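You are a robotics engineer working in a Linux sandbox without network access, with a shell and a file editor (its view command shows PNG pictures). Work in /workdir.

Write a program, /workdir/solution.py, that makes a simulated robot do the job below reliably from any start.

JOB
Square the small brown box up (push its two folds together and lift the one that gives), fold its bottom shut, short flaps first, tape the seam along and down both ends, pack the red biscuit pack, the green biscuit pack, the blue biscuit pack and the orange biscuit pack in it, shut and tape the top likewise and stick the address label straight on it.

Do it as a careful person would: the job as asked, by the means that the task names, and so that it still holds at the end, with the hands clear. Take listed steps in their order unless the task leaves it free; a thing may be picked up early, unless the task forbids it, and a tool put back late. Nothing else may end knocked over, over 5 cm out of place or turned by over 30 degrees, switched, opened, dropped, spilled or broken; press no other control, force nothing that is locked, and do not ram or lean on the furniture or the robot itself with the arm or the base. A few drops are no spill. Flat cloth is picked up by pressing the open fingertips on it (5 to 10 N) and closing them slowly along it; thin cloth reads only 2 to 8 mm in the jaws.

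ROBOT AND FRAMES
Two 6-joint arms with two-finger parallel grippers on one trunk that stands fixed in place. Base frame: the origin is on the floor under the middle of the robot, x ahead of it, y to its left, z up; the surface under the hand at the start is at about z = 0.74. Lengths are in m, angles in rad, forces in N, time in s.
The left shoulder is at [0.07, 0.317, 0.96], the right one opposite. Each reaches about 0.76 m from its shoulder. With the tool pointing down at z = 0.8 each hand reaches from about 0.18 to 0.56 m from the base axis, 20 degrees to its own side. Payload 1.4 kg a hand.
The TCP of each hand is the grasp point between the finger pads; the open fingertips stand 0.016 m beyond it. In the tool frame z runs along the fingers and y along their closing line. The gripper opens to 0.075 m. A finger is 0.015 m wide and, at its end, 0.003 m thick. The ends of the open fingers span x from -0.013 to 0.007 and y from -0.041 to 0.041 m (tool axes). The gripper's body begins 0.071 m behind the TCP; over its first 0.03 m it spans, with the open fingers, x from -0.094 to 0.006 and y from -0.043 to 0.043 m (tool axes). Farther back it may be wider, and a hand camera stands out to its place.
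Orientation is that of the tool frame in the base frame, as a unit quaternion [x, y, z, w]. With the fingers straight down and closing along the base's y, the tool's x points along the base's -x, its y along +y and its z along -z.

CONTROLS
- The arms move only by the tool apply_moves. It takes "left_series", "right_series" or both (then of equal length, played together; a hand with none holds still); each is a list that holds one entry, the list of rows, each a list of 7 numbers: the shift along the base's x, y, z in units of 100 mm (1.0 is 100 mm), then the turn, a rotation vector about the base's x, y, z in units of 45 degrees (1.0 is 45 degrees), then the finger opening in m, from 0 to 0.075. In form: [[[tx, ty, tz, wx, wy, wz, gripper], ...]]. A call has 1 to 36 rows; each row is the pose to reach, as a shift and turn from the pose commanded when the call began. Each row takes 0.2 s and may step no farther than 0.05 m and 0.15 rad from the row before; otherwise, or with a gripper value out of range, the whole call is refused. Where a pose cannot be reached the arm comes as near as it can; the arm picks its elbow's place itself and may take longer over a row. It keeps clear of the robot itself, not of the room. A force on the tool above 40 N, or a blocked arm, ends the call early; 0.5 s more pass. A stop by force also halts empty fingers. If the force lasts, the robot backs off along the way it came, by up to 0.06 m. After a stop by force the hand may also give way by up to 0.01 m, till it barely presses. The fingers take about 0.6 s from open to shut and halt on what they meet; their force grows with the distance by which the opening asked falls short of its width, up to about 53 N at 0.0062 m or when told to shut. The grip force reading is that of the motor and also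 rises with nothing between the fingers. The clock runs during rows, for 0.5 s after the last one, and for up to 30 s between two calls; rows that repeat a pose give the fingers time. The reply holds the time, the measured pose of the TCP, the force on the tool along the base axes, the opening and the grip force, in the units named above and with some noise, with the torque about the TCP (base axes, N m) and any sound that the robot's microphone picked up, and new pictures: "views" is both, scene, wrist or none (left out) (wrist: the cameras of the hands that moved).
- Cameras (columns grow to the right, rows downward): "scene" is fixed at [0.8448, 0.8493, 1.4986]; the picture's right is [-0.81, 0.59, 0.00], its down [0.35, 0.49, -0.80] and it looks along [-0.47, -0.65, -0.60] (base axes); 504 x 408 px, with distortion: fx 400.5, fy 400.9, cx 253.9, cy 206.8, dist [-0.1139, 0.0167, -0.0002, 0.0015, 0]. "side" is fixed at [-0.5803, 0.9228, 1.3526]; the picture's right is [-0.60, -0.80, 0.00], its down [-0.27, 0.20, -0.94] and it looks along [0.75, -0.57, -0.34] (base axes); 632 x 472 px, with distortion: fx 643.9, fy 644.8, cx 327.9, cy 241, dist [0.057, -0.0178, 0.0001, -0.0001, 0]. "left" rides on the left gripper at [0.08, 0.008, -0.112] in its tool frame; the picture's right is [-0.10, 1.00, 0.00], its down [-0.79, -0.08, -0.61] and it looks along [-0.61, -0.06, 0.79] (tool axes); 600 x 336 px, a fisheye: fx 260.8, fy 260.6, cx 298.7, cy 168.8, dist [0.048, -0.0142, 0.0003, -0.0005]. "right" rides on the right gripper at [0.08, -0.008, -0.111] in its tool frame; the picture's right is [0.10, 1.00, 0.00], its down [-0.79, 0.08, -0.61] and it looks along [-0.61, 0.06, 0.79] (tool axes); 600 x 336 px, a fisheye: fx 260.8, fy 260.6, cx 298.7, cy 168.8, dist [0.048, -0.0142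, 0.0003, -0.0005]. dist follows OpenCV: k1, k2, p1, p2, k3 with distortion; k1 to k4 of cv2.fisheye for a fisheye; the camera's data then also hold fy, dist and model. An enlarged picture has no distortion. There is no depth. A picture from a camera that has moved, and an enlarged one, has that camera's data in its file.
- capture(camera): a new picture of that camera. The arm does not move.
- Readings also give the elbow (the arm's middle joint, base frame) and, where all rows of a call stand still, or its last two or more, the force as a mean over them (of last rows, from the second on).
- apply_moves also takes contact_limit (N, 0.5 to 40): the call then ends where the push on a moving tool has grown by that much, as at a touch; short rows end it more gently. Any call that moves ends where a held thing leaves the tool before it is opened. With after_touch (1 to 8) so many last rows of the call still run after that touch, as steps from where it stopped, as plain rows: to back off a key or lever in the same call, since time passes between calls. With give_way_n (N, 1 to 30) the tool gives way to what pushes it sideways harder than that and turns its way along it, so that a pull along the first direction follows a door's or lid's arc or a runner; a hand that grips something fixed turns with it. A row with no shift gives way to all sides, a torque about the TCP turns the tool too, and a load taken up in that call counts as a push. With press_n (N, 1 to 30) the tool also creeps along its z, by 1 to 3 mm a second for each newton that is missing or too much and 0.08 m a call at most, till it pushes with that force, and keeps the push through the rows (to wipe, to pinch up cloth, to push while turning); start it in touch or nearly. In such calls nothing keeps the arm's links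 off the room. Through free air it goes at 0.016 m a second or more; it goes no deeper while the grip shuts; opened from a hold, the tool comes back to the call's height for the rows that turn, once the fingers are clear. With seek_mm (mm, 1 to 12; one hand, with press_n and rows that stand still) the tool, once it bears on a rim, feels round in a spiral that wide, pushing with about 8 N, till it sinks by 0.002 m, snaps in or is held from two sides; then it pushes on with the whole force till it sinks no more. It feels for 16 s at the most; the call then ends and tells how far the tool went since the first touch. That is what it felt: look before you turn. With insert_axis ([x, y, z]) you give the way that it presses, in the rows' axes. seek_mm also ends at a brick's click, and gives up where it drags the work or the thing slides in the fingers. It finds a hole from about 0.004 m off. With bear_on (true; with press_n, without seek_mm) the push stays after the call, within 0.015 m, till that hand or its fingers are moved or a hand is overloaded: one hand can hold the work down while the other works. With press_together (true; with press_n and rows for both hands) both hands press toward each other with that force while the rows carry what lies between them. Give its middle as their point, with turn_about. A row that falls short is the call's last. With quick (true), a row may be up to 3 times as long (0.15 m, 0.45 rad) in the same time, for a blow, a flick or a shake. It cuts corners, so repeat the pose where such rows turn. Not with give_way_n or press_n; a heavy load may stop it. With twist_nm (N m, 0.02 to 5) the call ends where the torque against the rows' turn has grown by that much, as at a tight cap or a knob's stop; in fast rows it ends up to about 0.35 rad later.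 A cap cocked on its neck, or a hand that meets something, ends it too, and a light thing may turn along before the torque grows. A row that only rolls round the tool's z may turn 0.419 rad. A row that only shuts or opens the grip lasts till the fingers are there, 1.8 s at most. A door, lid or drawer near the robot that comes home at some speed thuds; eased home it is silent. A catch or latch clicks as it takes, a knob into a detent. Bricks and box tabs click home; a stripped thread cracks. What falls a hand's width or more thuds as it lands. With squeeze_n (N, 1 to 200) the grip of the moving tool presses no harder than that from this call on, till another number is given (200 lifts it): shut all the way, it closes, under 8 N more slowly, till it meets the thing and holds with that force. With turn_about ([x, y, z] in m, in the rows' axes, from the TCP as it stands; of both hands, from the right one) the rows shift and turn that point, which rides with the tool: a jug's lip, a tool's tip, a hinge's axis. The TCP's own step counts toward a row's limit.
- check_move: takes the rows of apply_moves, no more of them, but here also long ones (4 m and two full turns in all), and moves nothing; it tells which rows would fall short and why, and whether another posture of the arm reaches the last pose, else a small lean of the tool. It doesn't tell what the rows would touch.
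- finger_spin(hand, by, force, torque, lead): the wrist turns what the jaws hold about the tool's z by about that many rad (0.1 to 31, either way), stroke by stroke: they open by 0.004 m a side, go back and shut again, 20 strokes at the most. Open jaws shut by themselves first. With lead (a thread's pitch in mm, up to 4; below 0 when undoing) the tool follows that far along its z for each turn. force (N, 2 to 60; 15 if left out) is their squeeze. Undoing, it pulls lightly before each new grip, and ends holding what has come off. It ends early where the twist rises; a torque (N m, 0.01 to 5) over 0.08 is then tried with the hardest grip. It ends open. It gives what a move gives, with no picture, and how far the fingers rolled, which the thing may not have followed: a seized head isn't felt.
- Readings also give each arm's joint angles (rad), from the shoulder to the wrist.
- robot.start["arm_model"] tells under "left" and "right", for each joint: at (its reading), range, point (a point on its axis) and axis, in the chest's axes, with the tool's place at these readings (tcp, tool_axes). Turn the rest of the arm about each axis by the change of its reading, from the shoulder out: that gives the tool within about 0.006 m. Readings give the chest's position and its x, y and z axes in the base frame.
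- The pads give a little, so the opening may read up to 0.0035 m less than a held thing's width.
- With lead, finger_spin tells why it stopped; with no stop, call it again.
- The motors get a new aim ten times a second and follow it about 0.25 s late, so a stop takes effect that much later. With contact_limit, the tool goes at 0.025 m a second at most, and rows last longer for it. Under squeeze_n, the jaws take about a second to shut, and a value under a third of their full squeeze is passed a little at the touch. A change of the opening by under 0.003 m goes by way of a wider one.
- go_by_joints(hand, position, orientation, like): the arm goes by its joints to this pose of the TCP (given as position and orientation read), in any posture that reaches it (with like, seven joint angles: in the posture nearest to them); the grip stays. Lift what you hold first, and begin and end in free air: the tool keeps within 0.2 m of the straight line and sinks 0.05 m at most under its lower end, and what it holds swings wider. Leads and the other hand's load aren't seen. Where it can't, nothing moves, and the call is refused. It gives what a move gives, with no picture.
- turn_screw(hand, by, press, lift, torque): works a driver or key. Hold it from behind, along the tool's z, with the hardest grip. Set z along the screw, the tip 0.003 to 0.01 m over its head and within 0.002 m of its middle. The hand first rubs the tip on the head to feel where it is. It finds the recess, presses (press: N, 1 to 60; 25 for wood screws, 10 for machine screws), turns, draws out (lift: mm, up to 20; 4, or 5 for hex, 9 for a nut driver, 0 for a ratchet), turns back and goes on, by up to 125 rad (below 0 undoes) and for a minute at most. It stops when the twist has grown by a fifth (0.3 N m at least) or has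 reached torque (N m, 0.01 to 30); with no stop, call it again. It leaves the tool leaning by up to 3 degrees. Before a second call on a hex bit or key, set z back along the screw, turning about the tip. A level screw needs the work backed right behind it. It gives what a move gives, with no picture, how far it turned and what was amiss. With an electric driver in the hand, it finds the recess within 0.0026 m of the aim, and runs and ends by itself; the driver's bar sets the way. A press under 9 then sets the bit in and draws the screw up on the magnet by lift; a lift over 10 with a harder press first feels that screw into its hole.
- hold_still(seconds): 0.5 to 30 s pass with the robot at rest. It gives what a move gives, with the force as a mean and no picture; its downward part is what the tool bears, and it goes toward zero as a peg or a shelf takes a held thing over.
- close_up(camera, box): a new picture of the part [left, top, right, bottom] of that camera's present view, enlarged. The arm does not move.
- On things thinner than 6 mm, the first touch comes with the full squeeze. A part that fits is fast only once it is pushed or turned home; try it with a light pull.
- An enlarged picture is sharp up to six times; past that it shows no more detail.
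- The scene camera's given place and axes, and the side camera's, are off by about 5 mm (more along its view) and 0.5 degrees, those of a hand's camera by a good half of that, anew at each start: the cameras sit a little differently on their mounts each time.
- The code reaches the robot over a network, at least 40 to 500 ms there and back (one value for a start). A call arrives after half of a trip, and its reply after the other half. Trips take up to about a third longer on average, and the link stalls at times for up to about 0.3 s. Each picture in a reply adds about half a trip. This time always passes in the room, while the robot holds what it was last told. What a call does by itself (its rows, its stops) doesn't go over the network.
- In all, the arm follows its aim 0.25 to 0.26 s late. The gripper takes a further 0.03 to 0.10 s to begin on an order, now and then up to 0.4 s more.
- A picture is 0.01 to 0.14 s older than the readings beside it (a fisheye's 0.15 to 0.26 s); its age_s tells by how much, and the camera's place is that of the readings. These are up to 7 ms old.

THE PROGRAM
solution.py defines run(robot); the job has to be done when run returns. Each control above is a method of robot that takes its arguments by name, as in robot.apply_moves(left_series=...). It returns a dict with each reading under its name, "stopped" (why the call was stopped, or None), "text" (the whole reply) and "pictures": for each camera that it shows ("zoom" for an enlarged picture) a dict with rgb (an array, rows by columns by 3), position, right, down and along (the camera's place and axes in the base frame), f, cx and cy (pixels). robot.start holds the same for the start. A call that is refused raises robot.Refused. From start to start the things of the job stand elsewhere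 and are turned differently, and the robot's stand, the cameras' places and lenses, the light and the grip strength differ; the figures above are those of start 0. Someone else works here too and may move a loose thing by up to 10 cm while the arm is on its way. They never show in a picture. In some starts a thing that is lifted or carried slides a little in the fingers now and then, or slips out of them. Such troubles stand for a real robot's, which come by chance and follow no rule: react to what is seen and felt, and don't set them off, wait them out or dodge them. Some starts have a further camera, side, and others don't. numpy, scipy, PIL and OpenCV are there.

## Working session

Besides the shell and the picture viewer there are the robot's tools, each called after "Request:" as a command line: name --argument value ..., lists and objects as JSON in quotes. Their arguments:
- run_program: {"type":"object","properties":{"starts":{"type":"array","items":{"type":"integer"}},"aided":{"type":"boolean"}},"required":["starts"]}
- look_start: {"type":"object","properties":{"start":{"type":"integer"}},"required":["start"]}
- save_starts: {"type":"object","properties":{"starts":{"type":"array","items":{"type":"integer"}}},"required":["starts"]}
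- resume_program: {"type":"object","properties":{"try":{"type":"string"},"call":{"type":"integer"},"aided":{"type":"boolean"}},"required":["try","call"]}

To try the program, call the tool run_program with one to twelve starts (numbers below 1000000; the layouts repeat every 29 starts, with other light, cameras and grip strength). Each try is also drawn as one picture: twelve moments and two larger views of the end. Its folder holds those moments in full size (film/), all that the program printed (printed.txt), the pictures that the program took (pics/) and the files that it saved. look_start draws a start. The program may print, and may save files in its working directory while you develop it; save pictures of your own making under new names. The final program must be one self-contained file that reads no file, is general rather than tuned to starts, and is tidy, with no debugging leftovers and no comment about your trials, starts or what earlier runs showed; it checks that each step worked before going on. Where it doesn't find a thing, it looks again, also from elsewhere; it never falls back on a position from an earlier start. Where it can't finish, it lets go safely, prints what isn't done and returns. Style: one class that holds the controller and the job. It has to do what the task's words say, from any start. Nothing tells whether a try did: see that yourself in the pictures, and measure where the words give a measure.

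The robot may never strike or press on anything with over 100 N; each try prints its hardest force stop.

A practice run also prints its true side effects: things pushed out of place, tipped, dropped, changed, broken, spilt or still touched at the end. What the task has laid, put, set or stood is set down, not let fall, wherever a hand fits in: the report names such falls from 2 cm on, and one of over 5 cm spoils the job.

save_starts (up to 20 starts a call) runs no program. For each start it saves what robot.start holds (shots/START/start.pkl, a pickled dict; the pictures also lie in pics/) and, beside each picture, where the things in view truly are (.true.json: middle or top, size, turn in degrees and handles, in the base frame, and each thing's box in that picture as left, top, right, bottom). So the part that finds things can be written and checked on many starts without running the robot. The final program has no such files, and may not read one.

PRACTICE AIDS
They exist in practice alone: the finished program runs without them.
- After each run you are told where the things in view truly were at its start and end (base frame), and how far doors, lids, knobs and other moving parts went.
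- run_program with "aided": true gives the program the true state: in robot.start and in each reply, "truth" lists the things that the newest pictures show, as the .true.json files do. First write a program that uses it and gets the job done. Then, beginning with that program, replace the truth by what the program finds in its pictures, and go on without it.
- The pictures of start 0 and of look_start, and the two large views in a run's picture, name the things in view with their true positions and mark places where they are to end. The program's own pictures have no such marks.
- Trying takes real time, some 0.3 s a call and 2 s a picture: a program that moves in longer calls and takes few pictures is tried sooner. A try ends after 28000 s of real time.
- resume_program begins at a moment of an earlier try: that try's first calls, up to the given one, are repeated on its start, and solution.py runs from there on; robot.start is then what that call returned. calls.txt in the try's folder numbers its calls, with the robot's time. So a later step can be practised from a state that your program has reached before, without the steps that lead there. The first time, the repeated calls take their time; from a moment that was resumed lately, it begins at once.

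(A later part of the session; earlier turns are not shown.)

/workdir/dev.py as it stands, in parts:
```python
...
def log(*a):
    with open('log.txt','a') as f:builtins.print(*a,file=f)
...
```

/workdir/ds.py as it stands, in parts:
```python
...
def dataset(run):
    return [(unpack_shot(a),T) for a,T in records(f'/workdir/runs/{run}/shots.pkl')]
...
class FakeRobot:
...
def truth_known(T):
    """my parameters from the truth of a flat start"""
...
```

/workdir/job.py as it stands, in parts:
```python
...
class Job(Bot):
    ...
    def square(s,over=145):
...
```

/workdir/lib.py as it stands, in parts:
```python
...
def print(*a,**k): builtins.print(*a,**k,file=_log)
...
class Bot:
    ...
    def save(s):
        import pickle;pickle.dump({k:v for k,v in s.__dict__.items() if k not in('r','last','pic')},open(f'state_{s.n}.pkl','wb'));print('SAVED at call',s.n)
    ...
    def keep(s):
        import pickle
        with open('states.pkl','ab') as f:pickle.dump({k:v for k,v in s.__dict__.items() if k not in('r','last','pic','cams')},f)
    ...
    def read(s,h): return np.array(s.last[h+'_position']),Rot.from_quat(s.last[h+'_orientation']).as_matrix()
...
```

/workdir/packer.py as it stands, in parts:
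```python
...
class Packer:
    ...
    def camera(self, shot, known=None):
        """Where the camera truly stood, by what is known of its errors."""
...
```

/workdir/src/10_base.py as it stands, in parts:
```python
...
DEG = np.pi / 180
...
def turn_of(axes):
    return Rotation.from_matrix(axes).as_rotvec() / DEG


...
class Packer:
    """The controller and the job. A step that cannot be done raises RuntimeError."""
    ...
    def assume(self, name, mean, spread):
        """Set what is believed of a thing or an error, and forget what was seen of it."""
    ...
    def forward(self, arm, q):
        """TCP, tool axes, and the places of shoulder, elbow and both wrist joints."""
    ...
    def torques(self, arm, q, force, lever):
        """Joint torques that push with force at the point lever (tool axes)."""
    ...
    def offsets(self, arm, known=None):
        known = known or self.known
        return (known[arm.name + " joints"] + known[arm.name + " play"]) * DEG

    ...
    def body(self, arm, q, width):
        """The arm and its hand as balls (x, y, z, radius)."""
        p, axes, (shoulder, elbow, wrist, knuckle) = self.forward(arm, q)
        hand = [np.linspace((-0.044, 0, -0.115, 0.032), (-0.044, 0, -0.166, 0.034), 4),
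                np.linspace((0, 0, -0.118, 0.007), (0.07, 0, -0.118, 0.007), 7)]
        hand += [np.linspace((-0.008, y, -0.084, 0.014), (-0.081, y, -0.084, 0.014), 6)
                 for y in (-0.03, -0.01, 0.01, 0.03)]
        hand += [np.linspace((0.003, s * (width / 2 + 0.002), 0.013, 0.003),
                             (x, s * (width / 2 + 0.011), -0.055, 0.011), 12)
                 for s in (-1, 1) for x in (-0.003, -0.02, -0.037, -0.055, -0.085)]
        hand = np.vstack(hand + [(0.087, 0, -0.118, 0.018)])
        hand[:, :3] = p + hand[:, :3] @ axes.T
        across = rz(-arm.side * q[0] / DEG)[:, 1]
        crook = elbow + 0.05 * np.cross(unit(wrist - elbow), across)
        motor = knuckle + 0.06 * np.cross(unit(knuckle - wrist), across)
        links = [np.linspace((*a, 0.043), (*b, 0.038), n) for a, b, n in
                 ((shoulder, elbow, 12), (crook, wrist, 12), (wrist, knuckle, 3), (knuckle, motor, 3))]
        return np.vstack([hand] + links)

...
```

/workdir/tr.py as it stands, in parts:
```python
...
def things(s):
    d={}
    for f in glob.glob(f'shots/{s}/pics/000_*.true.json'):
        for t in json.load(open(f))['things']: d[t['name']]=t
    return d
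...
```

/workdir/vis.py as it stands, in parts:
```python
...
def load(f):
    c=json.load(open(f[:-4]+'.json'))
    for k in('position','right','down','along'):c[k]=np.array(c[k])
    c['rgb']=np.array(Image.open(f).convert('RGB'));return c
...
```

View /workdir/pics/a.png

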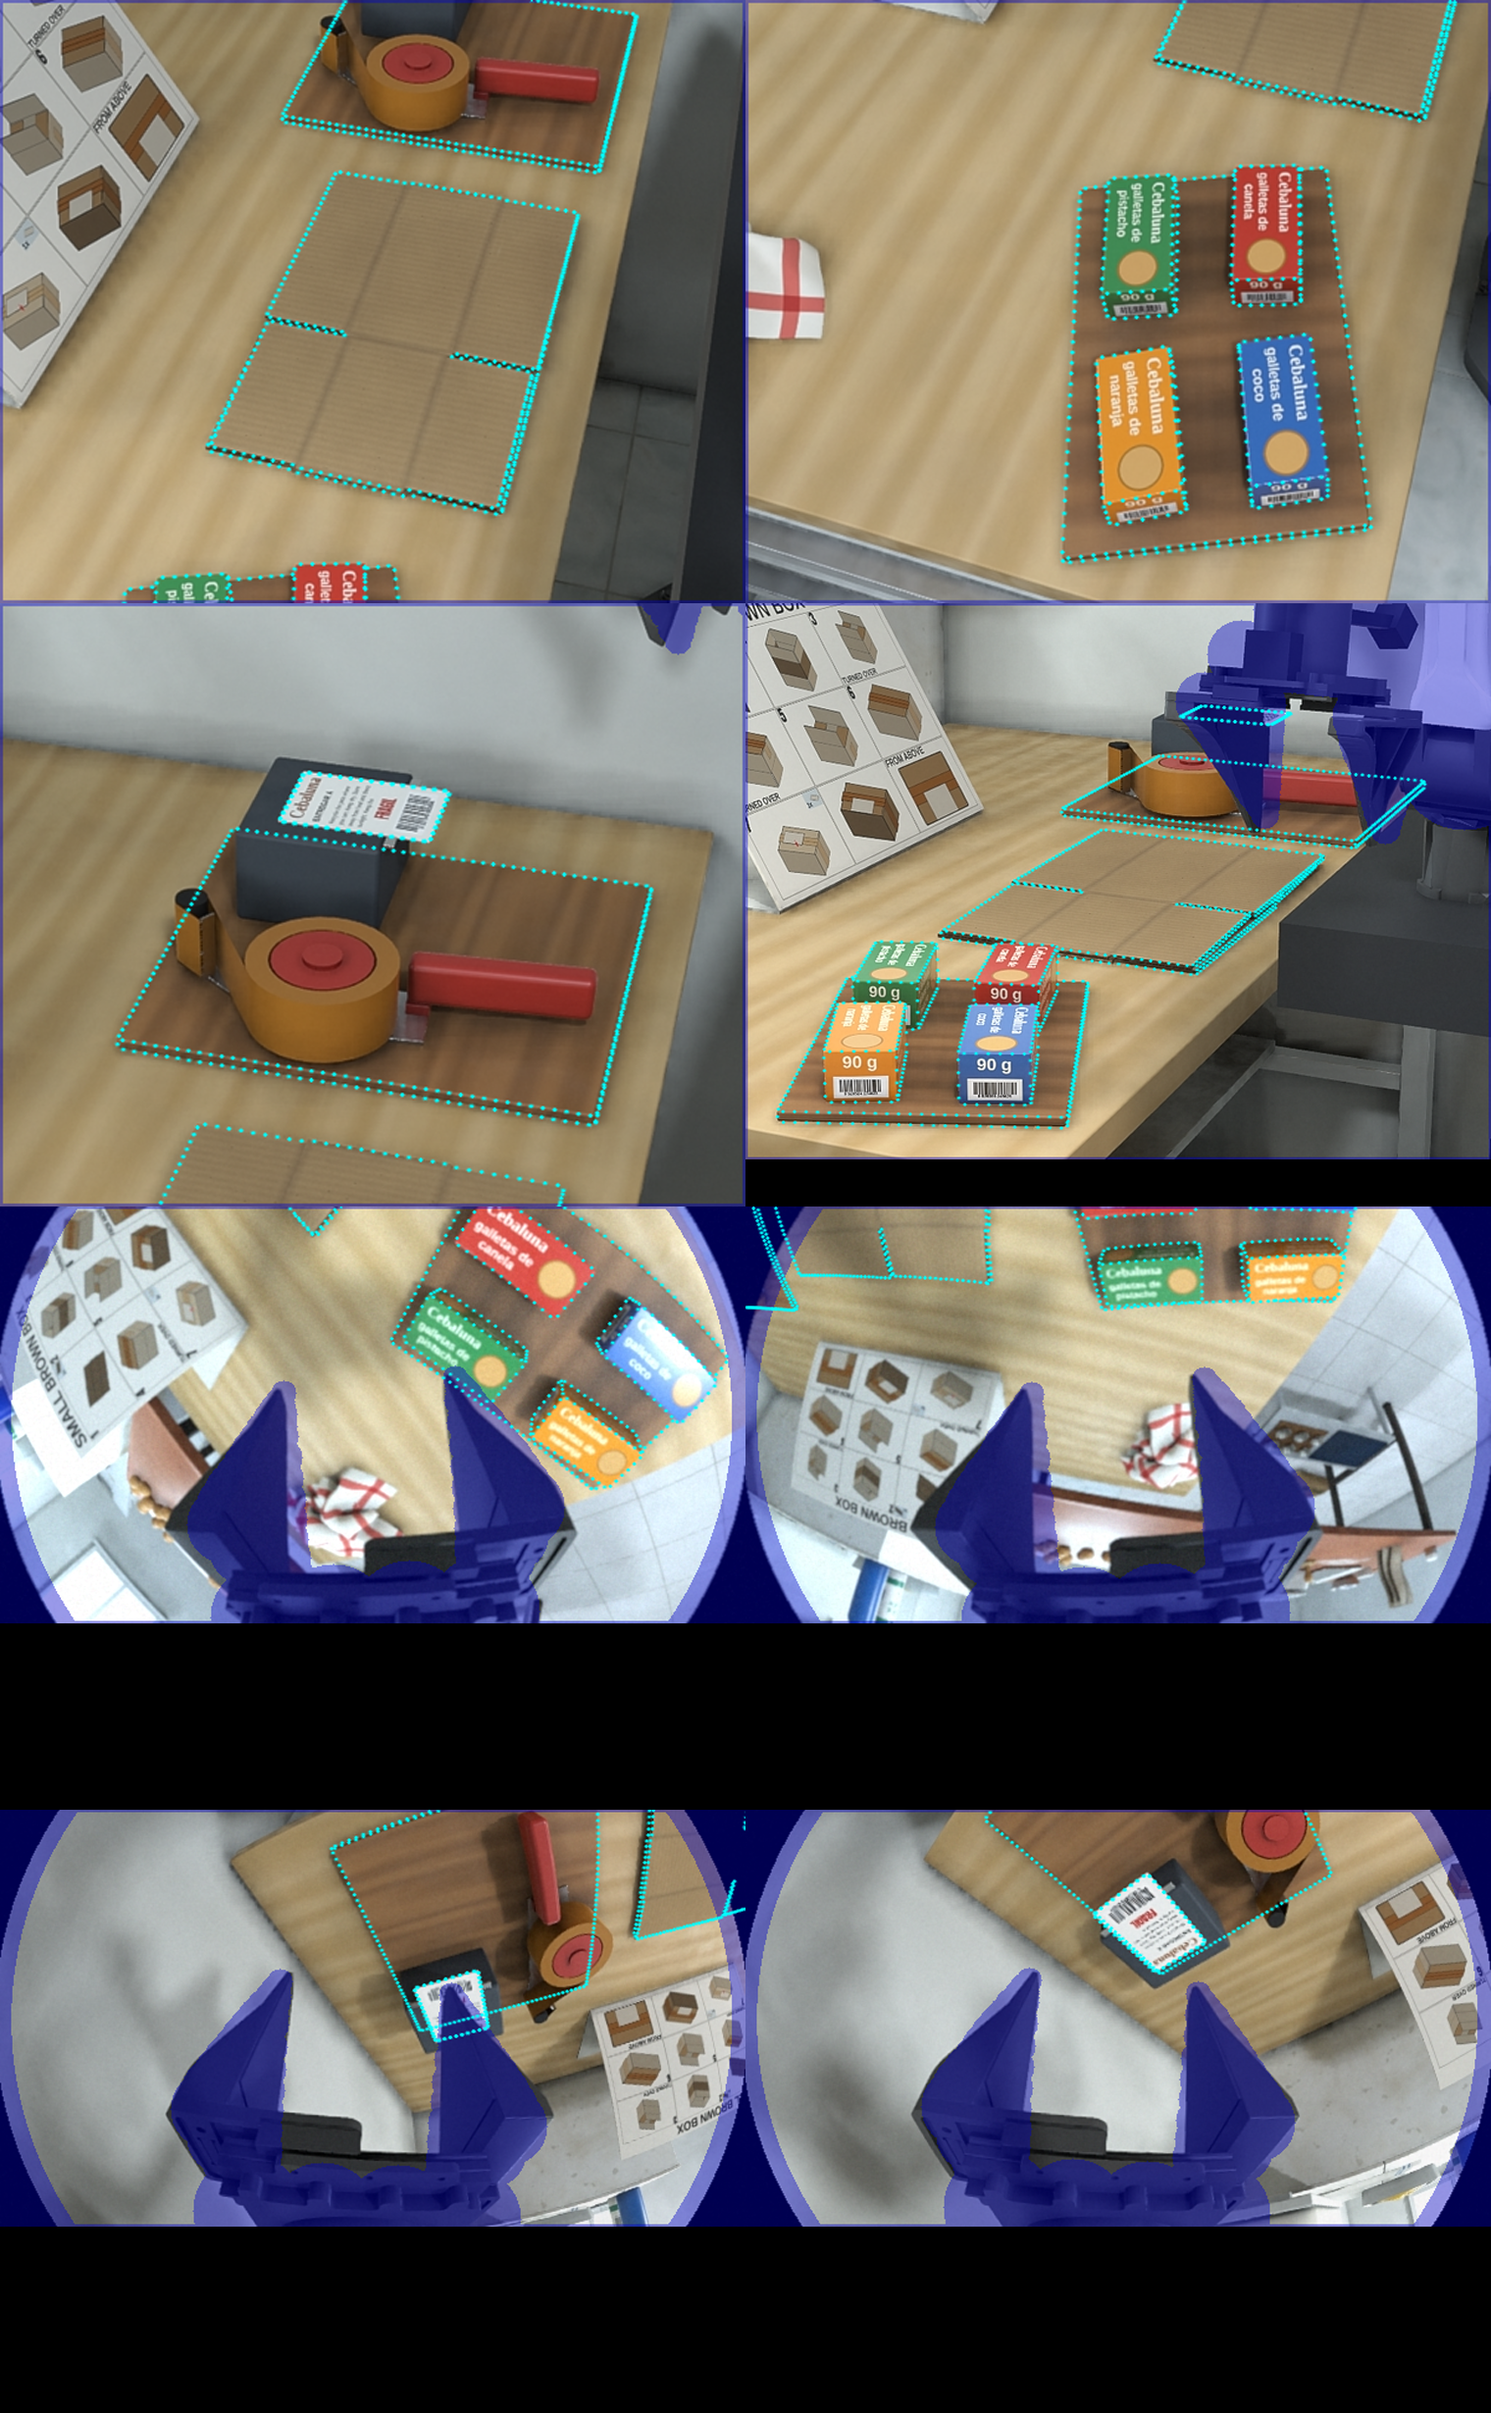

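```bash
cd /workdir && python3 - <<'EOF'
p='/workdir/src/10_base.py';t=open(p).read()
t=t.replace('''        hand = np.vstack(hand + [(0.087, 0, -0.118, 0.018)])
''','''        hand = np.vstack(hand + [(0.087, 0, -0.118, 0.018)])
''')
open(p,'w').write(t)
EOF
cat > t_err.py <<'EOF'
from ds import *
out=[]
for n in (0,3,7,9,10):
    d=dataset(f'056_start{n}');T={}
    for sh,t in d:T.update(t)
    s=Packer(FakeRobot(n));K=truth_known(T);s.PLAY=np.array([.4,.4,.4,.6,.8,.6])
    for k,v in K.items():
        s.assume(k,v,[.0005,.0005,.0003,.3,.1,.1]+([.2]+[.5]*8 if k=='box' else []));s.things.append(k)
    est=[]
    for sh,t in d[1:]:
        nm=sh['name']
        if nm in('left','right'):s.assume(nm+' play',np.zeros(6),s.PLAY)
        q=s.fit([sh],s.things);sh.pop('work')
        if nm in('left','right'):est.append((sh,s.offsets(getattr(s,nm))/DEG))
    print(n,{k:(s.known[k]*[1e3,1e3,1e3,1,1,1]).round(1) for k in('left','right','scene','side')},s.known['left joints'].round(1),s.known['right joints'].round(1))
    print('   ',{k:((s.known[k]-K[k])[:4]*[1e3,1e3,1e3,1]).round(1) for k in K})
    for k in list(s.known):s.assume(k,s.known[k],np.zeros(len(s.known[k])))
    prev={}
    for sh,o in est:
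        nm=sh['name'];a=getattr(s,nm);s.assume(nm+' play',o-s.known[nm+' joints'],[1.]*6);m0=s.known[nm+' play'].copy()
        q=s.fit([sh],s.things);sh.pop('work');sl=s.slots[nm+' play'];C=s.doubt[np.ix_(sl,sl)];L=np.linalg.inv(C)-np.eye(6);eta=np.linalg.solve(C,s.known[nm+' play']-m0)
        y=s.known[nm+' joints']+m0+np.linalg.solve(L+1e-4*np.eye(6),eta)
        # mount -> joint equivalents
        def camvec(kn):
            p,R=s.camera(sh,kn);p0,R0=s.camera(sh);return np.r_[(p-p0)*1e3,turn_of(R@R0.T)]
        Jq=np.array([camvec({**s.known,nm+' play':s.known[nm+' play']+e*1e-3})/1e-3 for e in np.eye(6)]).T
        Jm=np.array([camvec({**s.known,nm:s.known[nm]+e*[1e-3,1e-3,1e-3,1,1,1]*1e-3})/1e-3 for e in np.eye(6)]).T
        M=np.linalg.solve(Jq,Jm);qq=sh['joints'][nm]
        out.append(dict(n=n,h=nm,q=qq,y=y+M@(s.known[nm]*[1e3,1e3,1e3,1,1,1]),L=L,M=M,dq=qq-prev.get(nm,qq),Jq=Jq));prev[nm]=qq
pickle.dump(out,open('err.pkl','wb'))
EOF
python3 t_err.py
```

```text
0 {'left': array([-0.1,  0.1, -2.5,  0. , -0.1,  0. ]), 'right': array([-3.2,  2.3,  1.9, -0.1,  0.1, -0. ]), 'scene': array([ 1.1, -4.9, -0.4, -0.1, -0.1, -0.2]), 'side': array([ 0.8, -0.4, -0.8, -0.1, -0. ,  0.2])} [ 0.4 -0.6  0.1  0.3  0.6 -1.5] [-1.7  1.  -1.3  2.4 -2.1  3.8]
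    {'box': array([-0. ,  0.6,  0.1,  0.4]), 'red': array([ 0.1, -0.2, -0. ,  0.1]), 'green': array([-0. ,  0. , -0.2,  0. ]), 'blue': array([ 0.1,  0.3, -0. ,  0.1]), 'orange': array([ 0.5, -0.1, -0. ,  0.1]), 'pack board': array([-0.1, -0.1,  0. , -0. ]), 'tape board': array([-0.7,  0.7, -0.1,  0.3]), 'label': array([-0.7, -0.4,  0.1,  0.1])}
3 {'left': array([ 0.4,  2.4,  3.4, -0.1, -0.1, -0.1]), 'right': array([ 1.1,  1.5, -2.6, -0.1, -0.1, -0.1]), 'scene': array([ 2. , -4.2,  0.3,  0.2,  0.1,  0. ]), 'side': array([ 0.5,  0. , -0.4, -0.1,  0.1, -0.1])} [ 0.7  0.8 -1.   1.8  2.8 -0.9] [-1.7  0.5 -0.8  2.5 -3.2 -4.2]
    {'box': array([-0.6, -0. ,  0.2,  0.5]), 'red': array([-0.5,  0.3,  0. ,  0.1]), 'green': array([ 0.1, -0. , -0. ,  0. ]), 'blue': array([-0.2,  0.5,  0. ,  0.1]), 'orange': array([ 0.4,  0.4, -0.1,  0.1]), 'pack board': array([-0.3, -0.1, -0.1, -0.3]), 'tape board': array([-0.8, -0.2, -0.1, -0. ]), 'label': array([-0.1, -0.1,  0.2,  0. ])}
7 {'left': array([ 2.1,  1.5, -2.5, -0.1, -0.2, -0. ]), 'right': array([ 0.2,  1.3,  0.4, -0.1, -0.1, -0. ]), 'scene': array([ 0.7,  2. ,  6.2, -0.1, -0.2, -0. ]), 'side': array([-0.3,  1.4,  4.8,  0.2, -0.1, -0. ])} [ 0.1  0.1 -0.3  0.7  0.2  0.3] [-0.2  0.7 -1.1  3.   1.4  2.3]
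    {'box': array([-0.5,  0.1,  0.1, -0.2]), 'red': array([ 0.1, -0.1, -0. , -0.1]), 'green': array([-0.3,  0.4, -0. , -0.1]), 'blue': array([-0.2,  0.2,  0.1, -0.1]), 'orange': array([ 0.2, -0. , -0. , -0.1]), 'pack board': array([ 0.2, -0.2, -0.1, -0. ]), 'tape board': array([-0.7, -0.3, -0.2, -0.1]), 'label': array([-0.1,  0.1,  0.2, -0.1])}
9 {'left': array([ 1. ,  0.3, -4.6, -0.1, -0.2, -0. ]), 'right': array([ 0.5,  0.2, -0.3, -0. ,  0.1,  0. ]), 'scene': array([ 3.8,  2.6,  5.9,  0.5,  0.3, -0.1]), 'side': array([-1.7,  3. ,  2.1, -0. , -0.1, -0.1])} [-0.6 -1.3  2.2 -2.8 -1.7  1.4] [-1.   0.8 -0.7  1.6 -1.2  1.6]
    {'box': array([-0.3,  0.3,  0. , -0.2]), 'red': array([ 0.3, -0.2, -0. ,  0.1]), 'green': array([ 0.1, -0.1, -0.1,  0. ]), 'blue': array([ 0.3, -0. ,  0.1,  0.1]), 'orange': array([ 0.4, -0. , -0.1, -0.1]), 'pack board': array([-0.5, -0. ,  0.1, -0.3]), 'tape board': array([-0.2, -0.4, -0.2,  0.2]), 'label': array([ 0.1, -0.1,  0.1, -0. ])}
10 {'left': array([-1.2,  1.2,  5.3,  0.1,  0.1, -0. ]), 'right': array([ 1.6, -1.3, -2. , -0.1, -0.2,  0. ]), 'scene': array([ 2.4, -0.3,  5.8,  0.4,  0.1, -0.1]), 'side': array([-5.9,  3.3,  4.6,  0.1,  0.2,  0.2])} [ 0.2  1.  -1.2  1.4  0.3 -4.4] [ 0.5 -0.8  1.  -1.8  0.6  0.1]
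    {'box': array([ 0. , -0.5,  0. ,  0.3]), 'red': array([0.4, 0.1, 0.1, 0.1]), 'green': array([ 0.5,  0. , -0. ,  0.1]), 'blue': array([-0.2,  0.2,  0. ,  0. ]), 'orange': array([-0.2,  0.1, -0. ,  0. ]), 'pack board': array([-0.9,  0.1, -0.1, -0.2]), 'tape board': array([ 0.2, -0.2, -0.1,  0. ]), 'label': array([ 0. ,  0.4,  0.2, -0. ])}
```

```bash
cd /workdir && cat > t_reg.py <<'EOF'
from ds import *
from scipy.optimize import minimize
D=pickle.load(open('err.pkl','rb'));s=Packer(FakeRobot(3))
def grav(a,q):
    # torque that holds hand (0.7kg at tool (-.03,0,-.1)), wrist (0.4) and forearm
    t=s.torques(a,q,7*UP,np.array([-.035,0,-.11]))
    p,R,(sh,el,wr,kn)=s.forward(a,q);ac=rz(-a.side*q[0]/DEG)[:,1]
    for P,w,k in((kn,4,4),(wr,5,3),((wr+el)/2,5,3),(el,10,2)):
        for j,pv in((1,sh),(2,el),(3,wr)):
            if j<k:t[j]+=ac@np.cross(P-pv,w*UP)
    return t
for r in D:r['g']=grav(getattr(s,r['h']),r['q'])
G=np.array([r['g'] for r in D]);print('grav mean',G.mean(0),'sd',G.std(0))
groups={}
for r in D:groups.setdefault((r['n'],r['h']),[]).append(r)
def model(feats,own,sig,show=False):
    """feats: shared features; own: per-arm features with prior sd"""
    ll=0;A=[];
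    F0=feats(D[0]).shape[1];H=np.eye(F0)/100;b=np.zeros(F0);blocks=[]
    for k,rs in groups.items():
        X=np.vstack([feats(r) for r in rs]);Z=np.vstack([np.hstack([np.diag([1.5,1.5,1.5,2.5,2.5,3.]),r['M']*([2.5]*3+[.25]*3),own(r)]) for r in rs])
        from scipy.linalg import block_diag
        N=block_diag(*[np.linalg.inv(r['L']+1e-3*np.eye(6))*.25+np.diag(sig**2) for r in rs]);y=np.concatenate([r['y'] for r in rs])
        C=N+Z@Z.T;Ci=np.linalg.inv(C);H+=X.T@Ci@X;b+=X.T@Ci@y;ll+=y@Ci@y+np.linalg.slogdet(C)[1];blocks.append((k,X,Z,Ci,y,N,rs))
    w=np.linalg.solve(H,b);ll+=-b@w+np.linalg.slogdet(H)[1]
    if show:
        print('shared',w.round(2),'\n    +-',np.sqrt(np.diag(np.linalg.inv(H))).round(2));E=[]
        for k,X,Z,Ci,y,N,rs in blocks:
            u=Z.T@Ci@(y-X@w);res=(y-X@w-Z@u).reshape(-1,6)
            sm=(np.tile(sig**2,len(rs))*(Ci@(y-X@w))).reshape(-1,6)
            for r,e,e2 in zip(rs,res,sm):r['res']=e;r['sm']=e2;a=getattr(s,r['h']);E.append((s.forward(a,r['q']+e2*DEG)[0]-s.forward(a,r['q'])[0])*1e3)
            if show>1:print(k,(u[:6]*[1.5,1.5,1.5,2.5,2.5,3.]).round(1),(u[6:12]*([2.5]*3+[.25]*3)).round(1),u[12:].round(1))
        print('tcp rms',np.sqrt(np.mean(np.square(E),0)))
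    return ll
def run(name,feats,own=lambda r:np.zeros((6,0)),show=1):
    o=minimize(lambda x:model(feats,own,np.exp(x)),np.log([.25]*6),method='L-BFGS-B',bounds=[(-4,1)]*6,options=dict(maxiter=12));sig=np.exp(o.x)
    print('==',name,round(o.fun),sig.round(2));model(feats,own,sig,show)
if __name__=='__main__':
    I=np.eye(6);sg=lambda r:np.diag(np.tanh(r['g']/.03))
    run('offset',lambda r:I)
    run('grav',lambda r:np.hstack([I,np.diag(r['g'])[:,1:]]))
    run('grav+sign',lambda r:np.hstack([I,np.diag(r['g'])[:,1:],sg(r)[:,3:]]))
    run('grav+sign+dir',lambda r:np.hstack([I,np.diag(r['g'])[:,1:],sg(r)[:,3:],np.diag(np.tanh(r['dq']/.02))]),show=2)
    import PIL.Image as Im
    im=np.full((6*130,3*420,3),255,np.uint8)
    run('offset',lambda r:I)
    for j in range(6):
        for c,key in enumerate(('g','q','dq')):
            x=np.array([r[key][j] for r in D]);x=(x-x.min())/(np.ptp(x)+1e-9)
            for r,u in zip(D,x):cv2.circle(im,(int(c*420+10+400*u),int(j*130+65-40*r['sm'][j])),2,(255,0,0) if r['h']=='left' else (0,0,255),-1)
            cv2.rectangle(im,(c*420,j*130),(c*420+420,j*130+130),0)
    Im.fromarray(im).save('pics/a.png')
EOF
python3 t_reg.py
```

```text
grav mean [ 0.    -6.66  -4.811 -0.281 -0.013  0.002] sd [0.    2.801 0.307 0.274 0.144 0.023]
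== offset 264 [0.4  0.36 0.45 0.49 0.56 0.42]
shared [-0.32  0.26 -0.28  0.84 -0.2  -0.16] 
    +- [0.47 0.48 0.48 0.79 0.79 0.95]
tcp rms [2.227 2.772 2.386]
== grav 261 [0.4  0.36 0.44 0.49 0.56 0.41]
shared [-0.32  0.31 -2.53  0.89 -0.2  -0.15  0.01 -0.46  0.1  -0.41 -3.51] 
    +- [0.47 0.48 0.78 0.79 0.79 0.95 0.01 0.13 0.16 0.3  1.52]
tcp rms [2.209 2.76  2.321]
== grav+sign 269 [0.4  0.36 0.44 0.49 0.56 0.42]
shared [-0.32  0.31 -2.48  0.83 -0.21 -0.15  0.01 -0.45  0.27  0.26 -4.06 -0.13 -0.13  0.03] 
    +- [0.47 0.48 0.78 0.79 0.79 0.95 0.01 0.13 0.19 0.55 6.47 0.08 0.09 0.28]
tcp rms [2.225 2.738 2.328]
== grav+sign+dir 248 [0.35 0.36 0.44 0.48 0.55 0.4 ]
shared [-0.29  0.24 -2.58  0.89 -0.19 -0.15 -0.01 -0.47  0.4   0.62 -5.6  -0.11 -0.1   0.11 -0.17 -0.07 -0.03 -0.11 -0.16 -0.11] 
    +- [0.47 0.49 0.78 0.79 0.79 0.95 0.01 0.13 0.2  0.55 6.32 0.08 0.09 0.27 0.03 0.04 0.04 0.04 0.05 0.03]
(0, 'left') [ 0.7 -0.8  0.6 -0.9  0.8 -1.3] [-0.2  0.1 -3.6 -0.1 -0.1  0. ] []
(0, 'right') [-1.4  0.7 -1.3  1.9 -1.8  4. ] [-3.6  1.9  4.4 -0.3  0.  -0. ] []
(3, 'left') [ 1.1  0.5 -0.8  1.2  3.1 -0.6] [ 0.6  3.3  5.1 -0.  -0.2 -0.1] []
(3, 'right') [-1.5  0.5 -0.5  1.6 -3.1 -4.1] [ 1.8  1.3 -3.7  0.1 -0.  -0.1] []
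(7, 'left') [ 0.4 -0.  -0.  -0.2  0.3  0.3] [ 2.7  1.4 -3.2 -0.2 -0.2 -0. ] []
(7, 'right') [ 0.   0.6 -1.3  2.4  1.5  2.3] [-0.   1.6  1.7 -0.1 -0.3 -0. ] []
(9, 'left') [-0.1 -1.4  2.8 -4.3 -1.4  1.6] [ 1.6  0.6 -7.  -0.2 -0.2 -0. ] []
(9, 'right') [-0.7  0.6 -0.5  0.8 -1.   1.7] [ 0.6  0.1 -0.5 -0.1  0.1  0. ] []
(10, 'left') [ 0.6  0.6 -0.9  0.7  0.6 -4.2] [-1.6  1.5  7.1  0.2  0.1 -0. ] []
(10, 'right') [ 0.9 -1.2  1.8 -3.3  0.9  0.3] [ 1.9 -1.3 -3.2 -0.1 -0.2  0. ] []
tcp rms [2.14  2.49  2.278]
== offset 264 [0.4  0.36 0.45 0.49 0.56 0.42]
shared [-0.32  0.26 -0.28  0.84 -0.2  -0.16] 
    +- [0.47 0.48 0.48 0.79 0.79 0.95]
tcp rms [2.227 2.772 2.386]
```

View /workdir/pics/a.png

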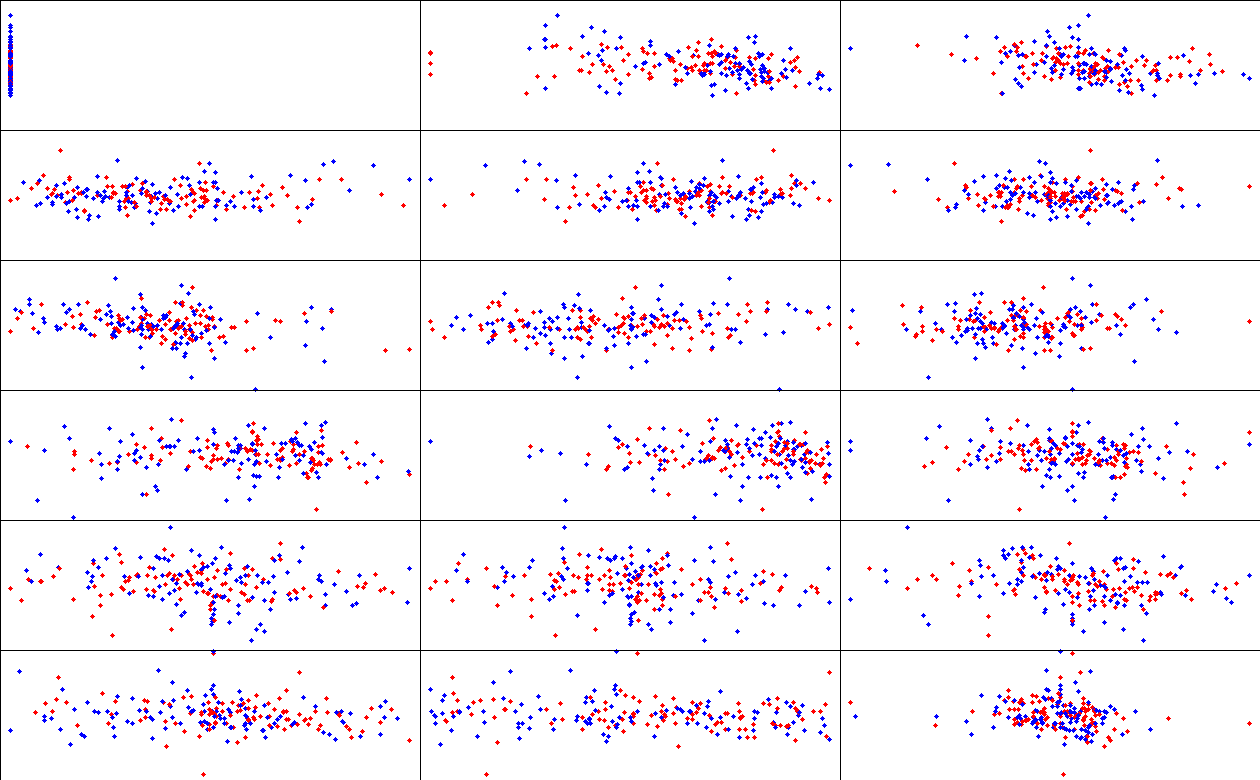

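```bash
cd /workdir && cat > t_reg2.py <<'EOF'
from t_reg import *
from scipy.linalg import block_diag
for r in D:
    a=getattr(s,r['h']);p0,R0=s.forward(a,r['q'])[:2];J=[]
    for e in np.eye(6):
        p,R=s.forward(a,r['q']+e*1e-3*DEG)[:2];J.append(np.r_[(p-p0)*1e3,turn_of(R@R0.T)]/1e-3)
    r['J']=np.array(J).T;r['Ji']=np.linalg.inv(r['J']);r['R']=R0;r['p']=p0;r['H']=rz(-a.side*r['q'][0]/DEG)
qm=np.mean([r['q'] for r in D],0);gm=G.mean(0);gs=G.std(0)+1e-6
I3=np.eye(3);O=np.zeros((3,3))
def base_rot(r):
    a=getattr(s,r['h']);v=(r['p']-[.06,.3*a.side,.96])*1e3*DEG
    return r['Ji']@np.vstack([np.array([np.cross(e,v) for e in I3]).T,I3])
B={'joint':lambda r:np.eye(6),
 'mount t':lambda r:r['M'][:,:3],'mount r':lambda r:r['M'][:,3:],
 'tool r':lambda r:r['Ji']@np.vstack([O,r['R']]),'world r':lambda r:r['Ji']@np.vstack([O,I3]),'arm r':lambda r:r['Ji']@np.vstack([O,r['H']]),
 'world t':lambda r:r['Ji']@np.vstack([I3,O]),'base r':base_rot,
 'gain':lambda r:np.diag(r['q']-qm),'grav':lambda r:np.diag((r['g']-gm)/gs),'sign':lambda r:np.diag(np.tanh(r['g']/.03)),'dir':lambda r:np.diag(np.tanh(r['dq']/.02)),
 'sin2':lambda r:np.hstack([np.diag(np.sin(2*r['q'])),np.diag(np.cos(2*r['q']))])}
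names=list(B);pre=[]
for k,rs in groups.items():
    Z=[np.vstack([B[n](r) for r in rs]) for n in names];N=block_diag(*[np.linalg.inv(r['L']+1e-3*np.eye(6)) for r in rs])
    X=np.vstack([np.hstack([np.eye(6),B['dir'](r)]) for r in rs])
    pre.append((k,Z,[z@z.T for z in Z],N,X,np.concatenate([r['y'] for r in rs]),rs))
def nll(x,show=False):
    v=np.exp(2*x);ll=0;H=np.eye(12);b=np.zeros(12);keep=[]
    for k,Z,K,N,X,y,rs in pre:
        C=N*v[-1]+np.diag(np.tile(v[-7:-1],len(rs)))+sum(a*b_ for a,b_ in zip(v,K));Ci=np.linalg.inv(C);H+=X.T@Ci@X;b+=X.T@Ci@y;ll+=y@Ci@y+np.linalg.slogdet(C)[1];keep.append(Ci)
    w=np.linalg.solve(H,b)
    if show:
        print('shared',w.round(2));E=[]
        for (k,Z,K,N,X,y,rs),Ci in zip(pre,keep):
            al=Ci@(y-X@w);print(k,*[f'{n}={(vv*z.T@al).round(1)}' for n,z,vv in zip(names,Z,v) if n in show])
            for r,e in zip(rs,(np.tile(v[-7:-1],len(rs))*al).reshape(-1,6)):E.append(r['J']@e);r['sm']=e
        print('rms',np.sqrt(np.mean(np.square(E),0)))
    return ll-b@w+np.linalg.slogdet(H)[1]
if __name__=='__main__':
    o=minimize(nll,np.log([1,2,.2,1,1,1,2,.2,.3,.1,.1,.1,.1]+[.2]*6+[.4]),method='L-BFGS-B',bounds=[(-5,2.5)]*20,options=dict(maxiter=40))
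    print(o.fun,dict(zip(names,np.exp(o.x).round(2))),np.exp(o.x[-7:]).round(2));nll(o.x,[n for n,v in zip(names,np.exp(o.x)) if v>.3])
EOF
time python3 t_reg2.py
```

```text
grav mean [ 0.    -6.66  -4.811 -0.281 -0.013  0.002] sd [0.    2.801 0.307 0.274 0.144 0.023]
-1067.0769151345962 {'joint': np.float64(1.61), 'mount t': np.float64(2.37), 'mount r': np.float64(0.12), 'tool r': np.float64(0.11), 'world r': np.float64(0.19), 'arm r': np.float64(0.2), 'world t': np.float64(4.94), 'base r': np.float64(0.56), 'gain': np.float64(0.03), 'grav': np.float64(0.06), 'sign': np.float64(0.11), 'dir': np.float64(0.01), 'sin2': np.float64(0.04)} [0.09 0.04 0.01 0.08 0.2  0.16 0.94]
shared [-0.09  0.38  0.13  0.69 -0.23  0.06 -0.14 -0.07 -0.04 -0.08 -0.14 -0.16]
(0, 'left') joint=[ 0.2 -0.5 -0.5 -0.3  1.  -1.7] mount t=[ 0.3 -0.5 -2.7] world t=[-1.9 -2.3 -1.3] base r=[ 0.2 -0.5 -0. ]
(0, 'right') joint=[-0.8  0.5 -0.2  1.6 -2.   4.5] mount t=[-1.3  2.3  0.7] world t=[ 9.7 -2.3 -1.7] base r=[ 0.1 -1.2 -0.1]
(3, 'left') joint=[ 1.   0.9 -0.1  1.2  2.9 -0.8] mount t=[1.7 4.3 1.4] world t=[ 8.  -1.3 -1. ] base r=[-0.  -1.3 -0.1]
(3, 'right') joint=[-0.8  0.1  0.7  1.2 -3.1 -3.8] mount t=[ 3.5  0.4 -7. ] world t=[ 9.8 -1.8  0.7] base r=[-0.1 -0.8 -0.1]
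(7, 'left') joint=[ 0.1 -0.3 -0.2  0.1  0.3  0. ] mount t=[ 2.2  2.2 -3.7] world t=[ 1.8 -1.4  0.2] base r=[ 0.1 -0.2 -0. ]
(7, 'right') joint=[0.8 0.3 0.  2.4 1.7 3.2] mount t=[ 0.9  1.2 -2.4] world t=[13.1 -2.3  0. ] base r=[ 0.  -1.   0.1]
(9, 'left') joint=[-0.5 -0.2  0.6 -3.2 -1.5  1.1] mount t=[-0.1 -0.3 -0. ] world t=[-7.7  1.6  4.4] base r=[ 0.2 -0.4  0.1]
(9, 'right') joint=[-0.4  0.2  0.1  0.9 -0.9  2.2] mount t=[ 1.5 -0.3 -2.3] world t=[ 7.1 -0.1  0.5] base r=[-0.2 -0.6 -0.1]
(10, 'left') joint=[ 0.1 -0.3  0.1  0.5  0.4 -4.4] mount t=[-1.5  1.6  3.5] world t=[ 6.1 -3.1 -0.8] base r=[ 0.3 -0.3 -0. ]
(10, 'right') joint=[ 0.2  0.3 -0.2 -2.6  0.7 -0.2] mount t=[ 0.7 -0.9 -1.5] world t=[-7.6  0.1  1.6] base r=[ 0.3 -0.4  0. ]
rms [0.356 0.534 0.229 0.137 0.111 0.136]
real	0m9.056s
user	0m17.255s
sys	0m0.317s
```

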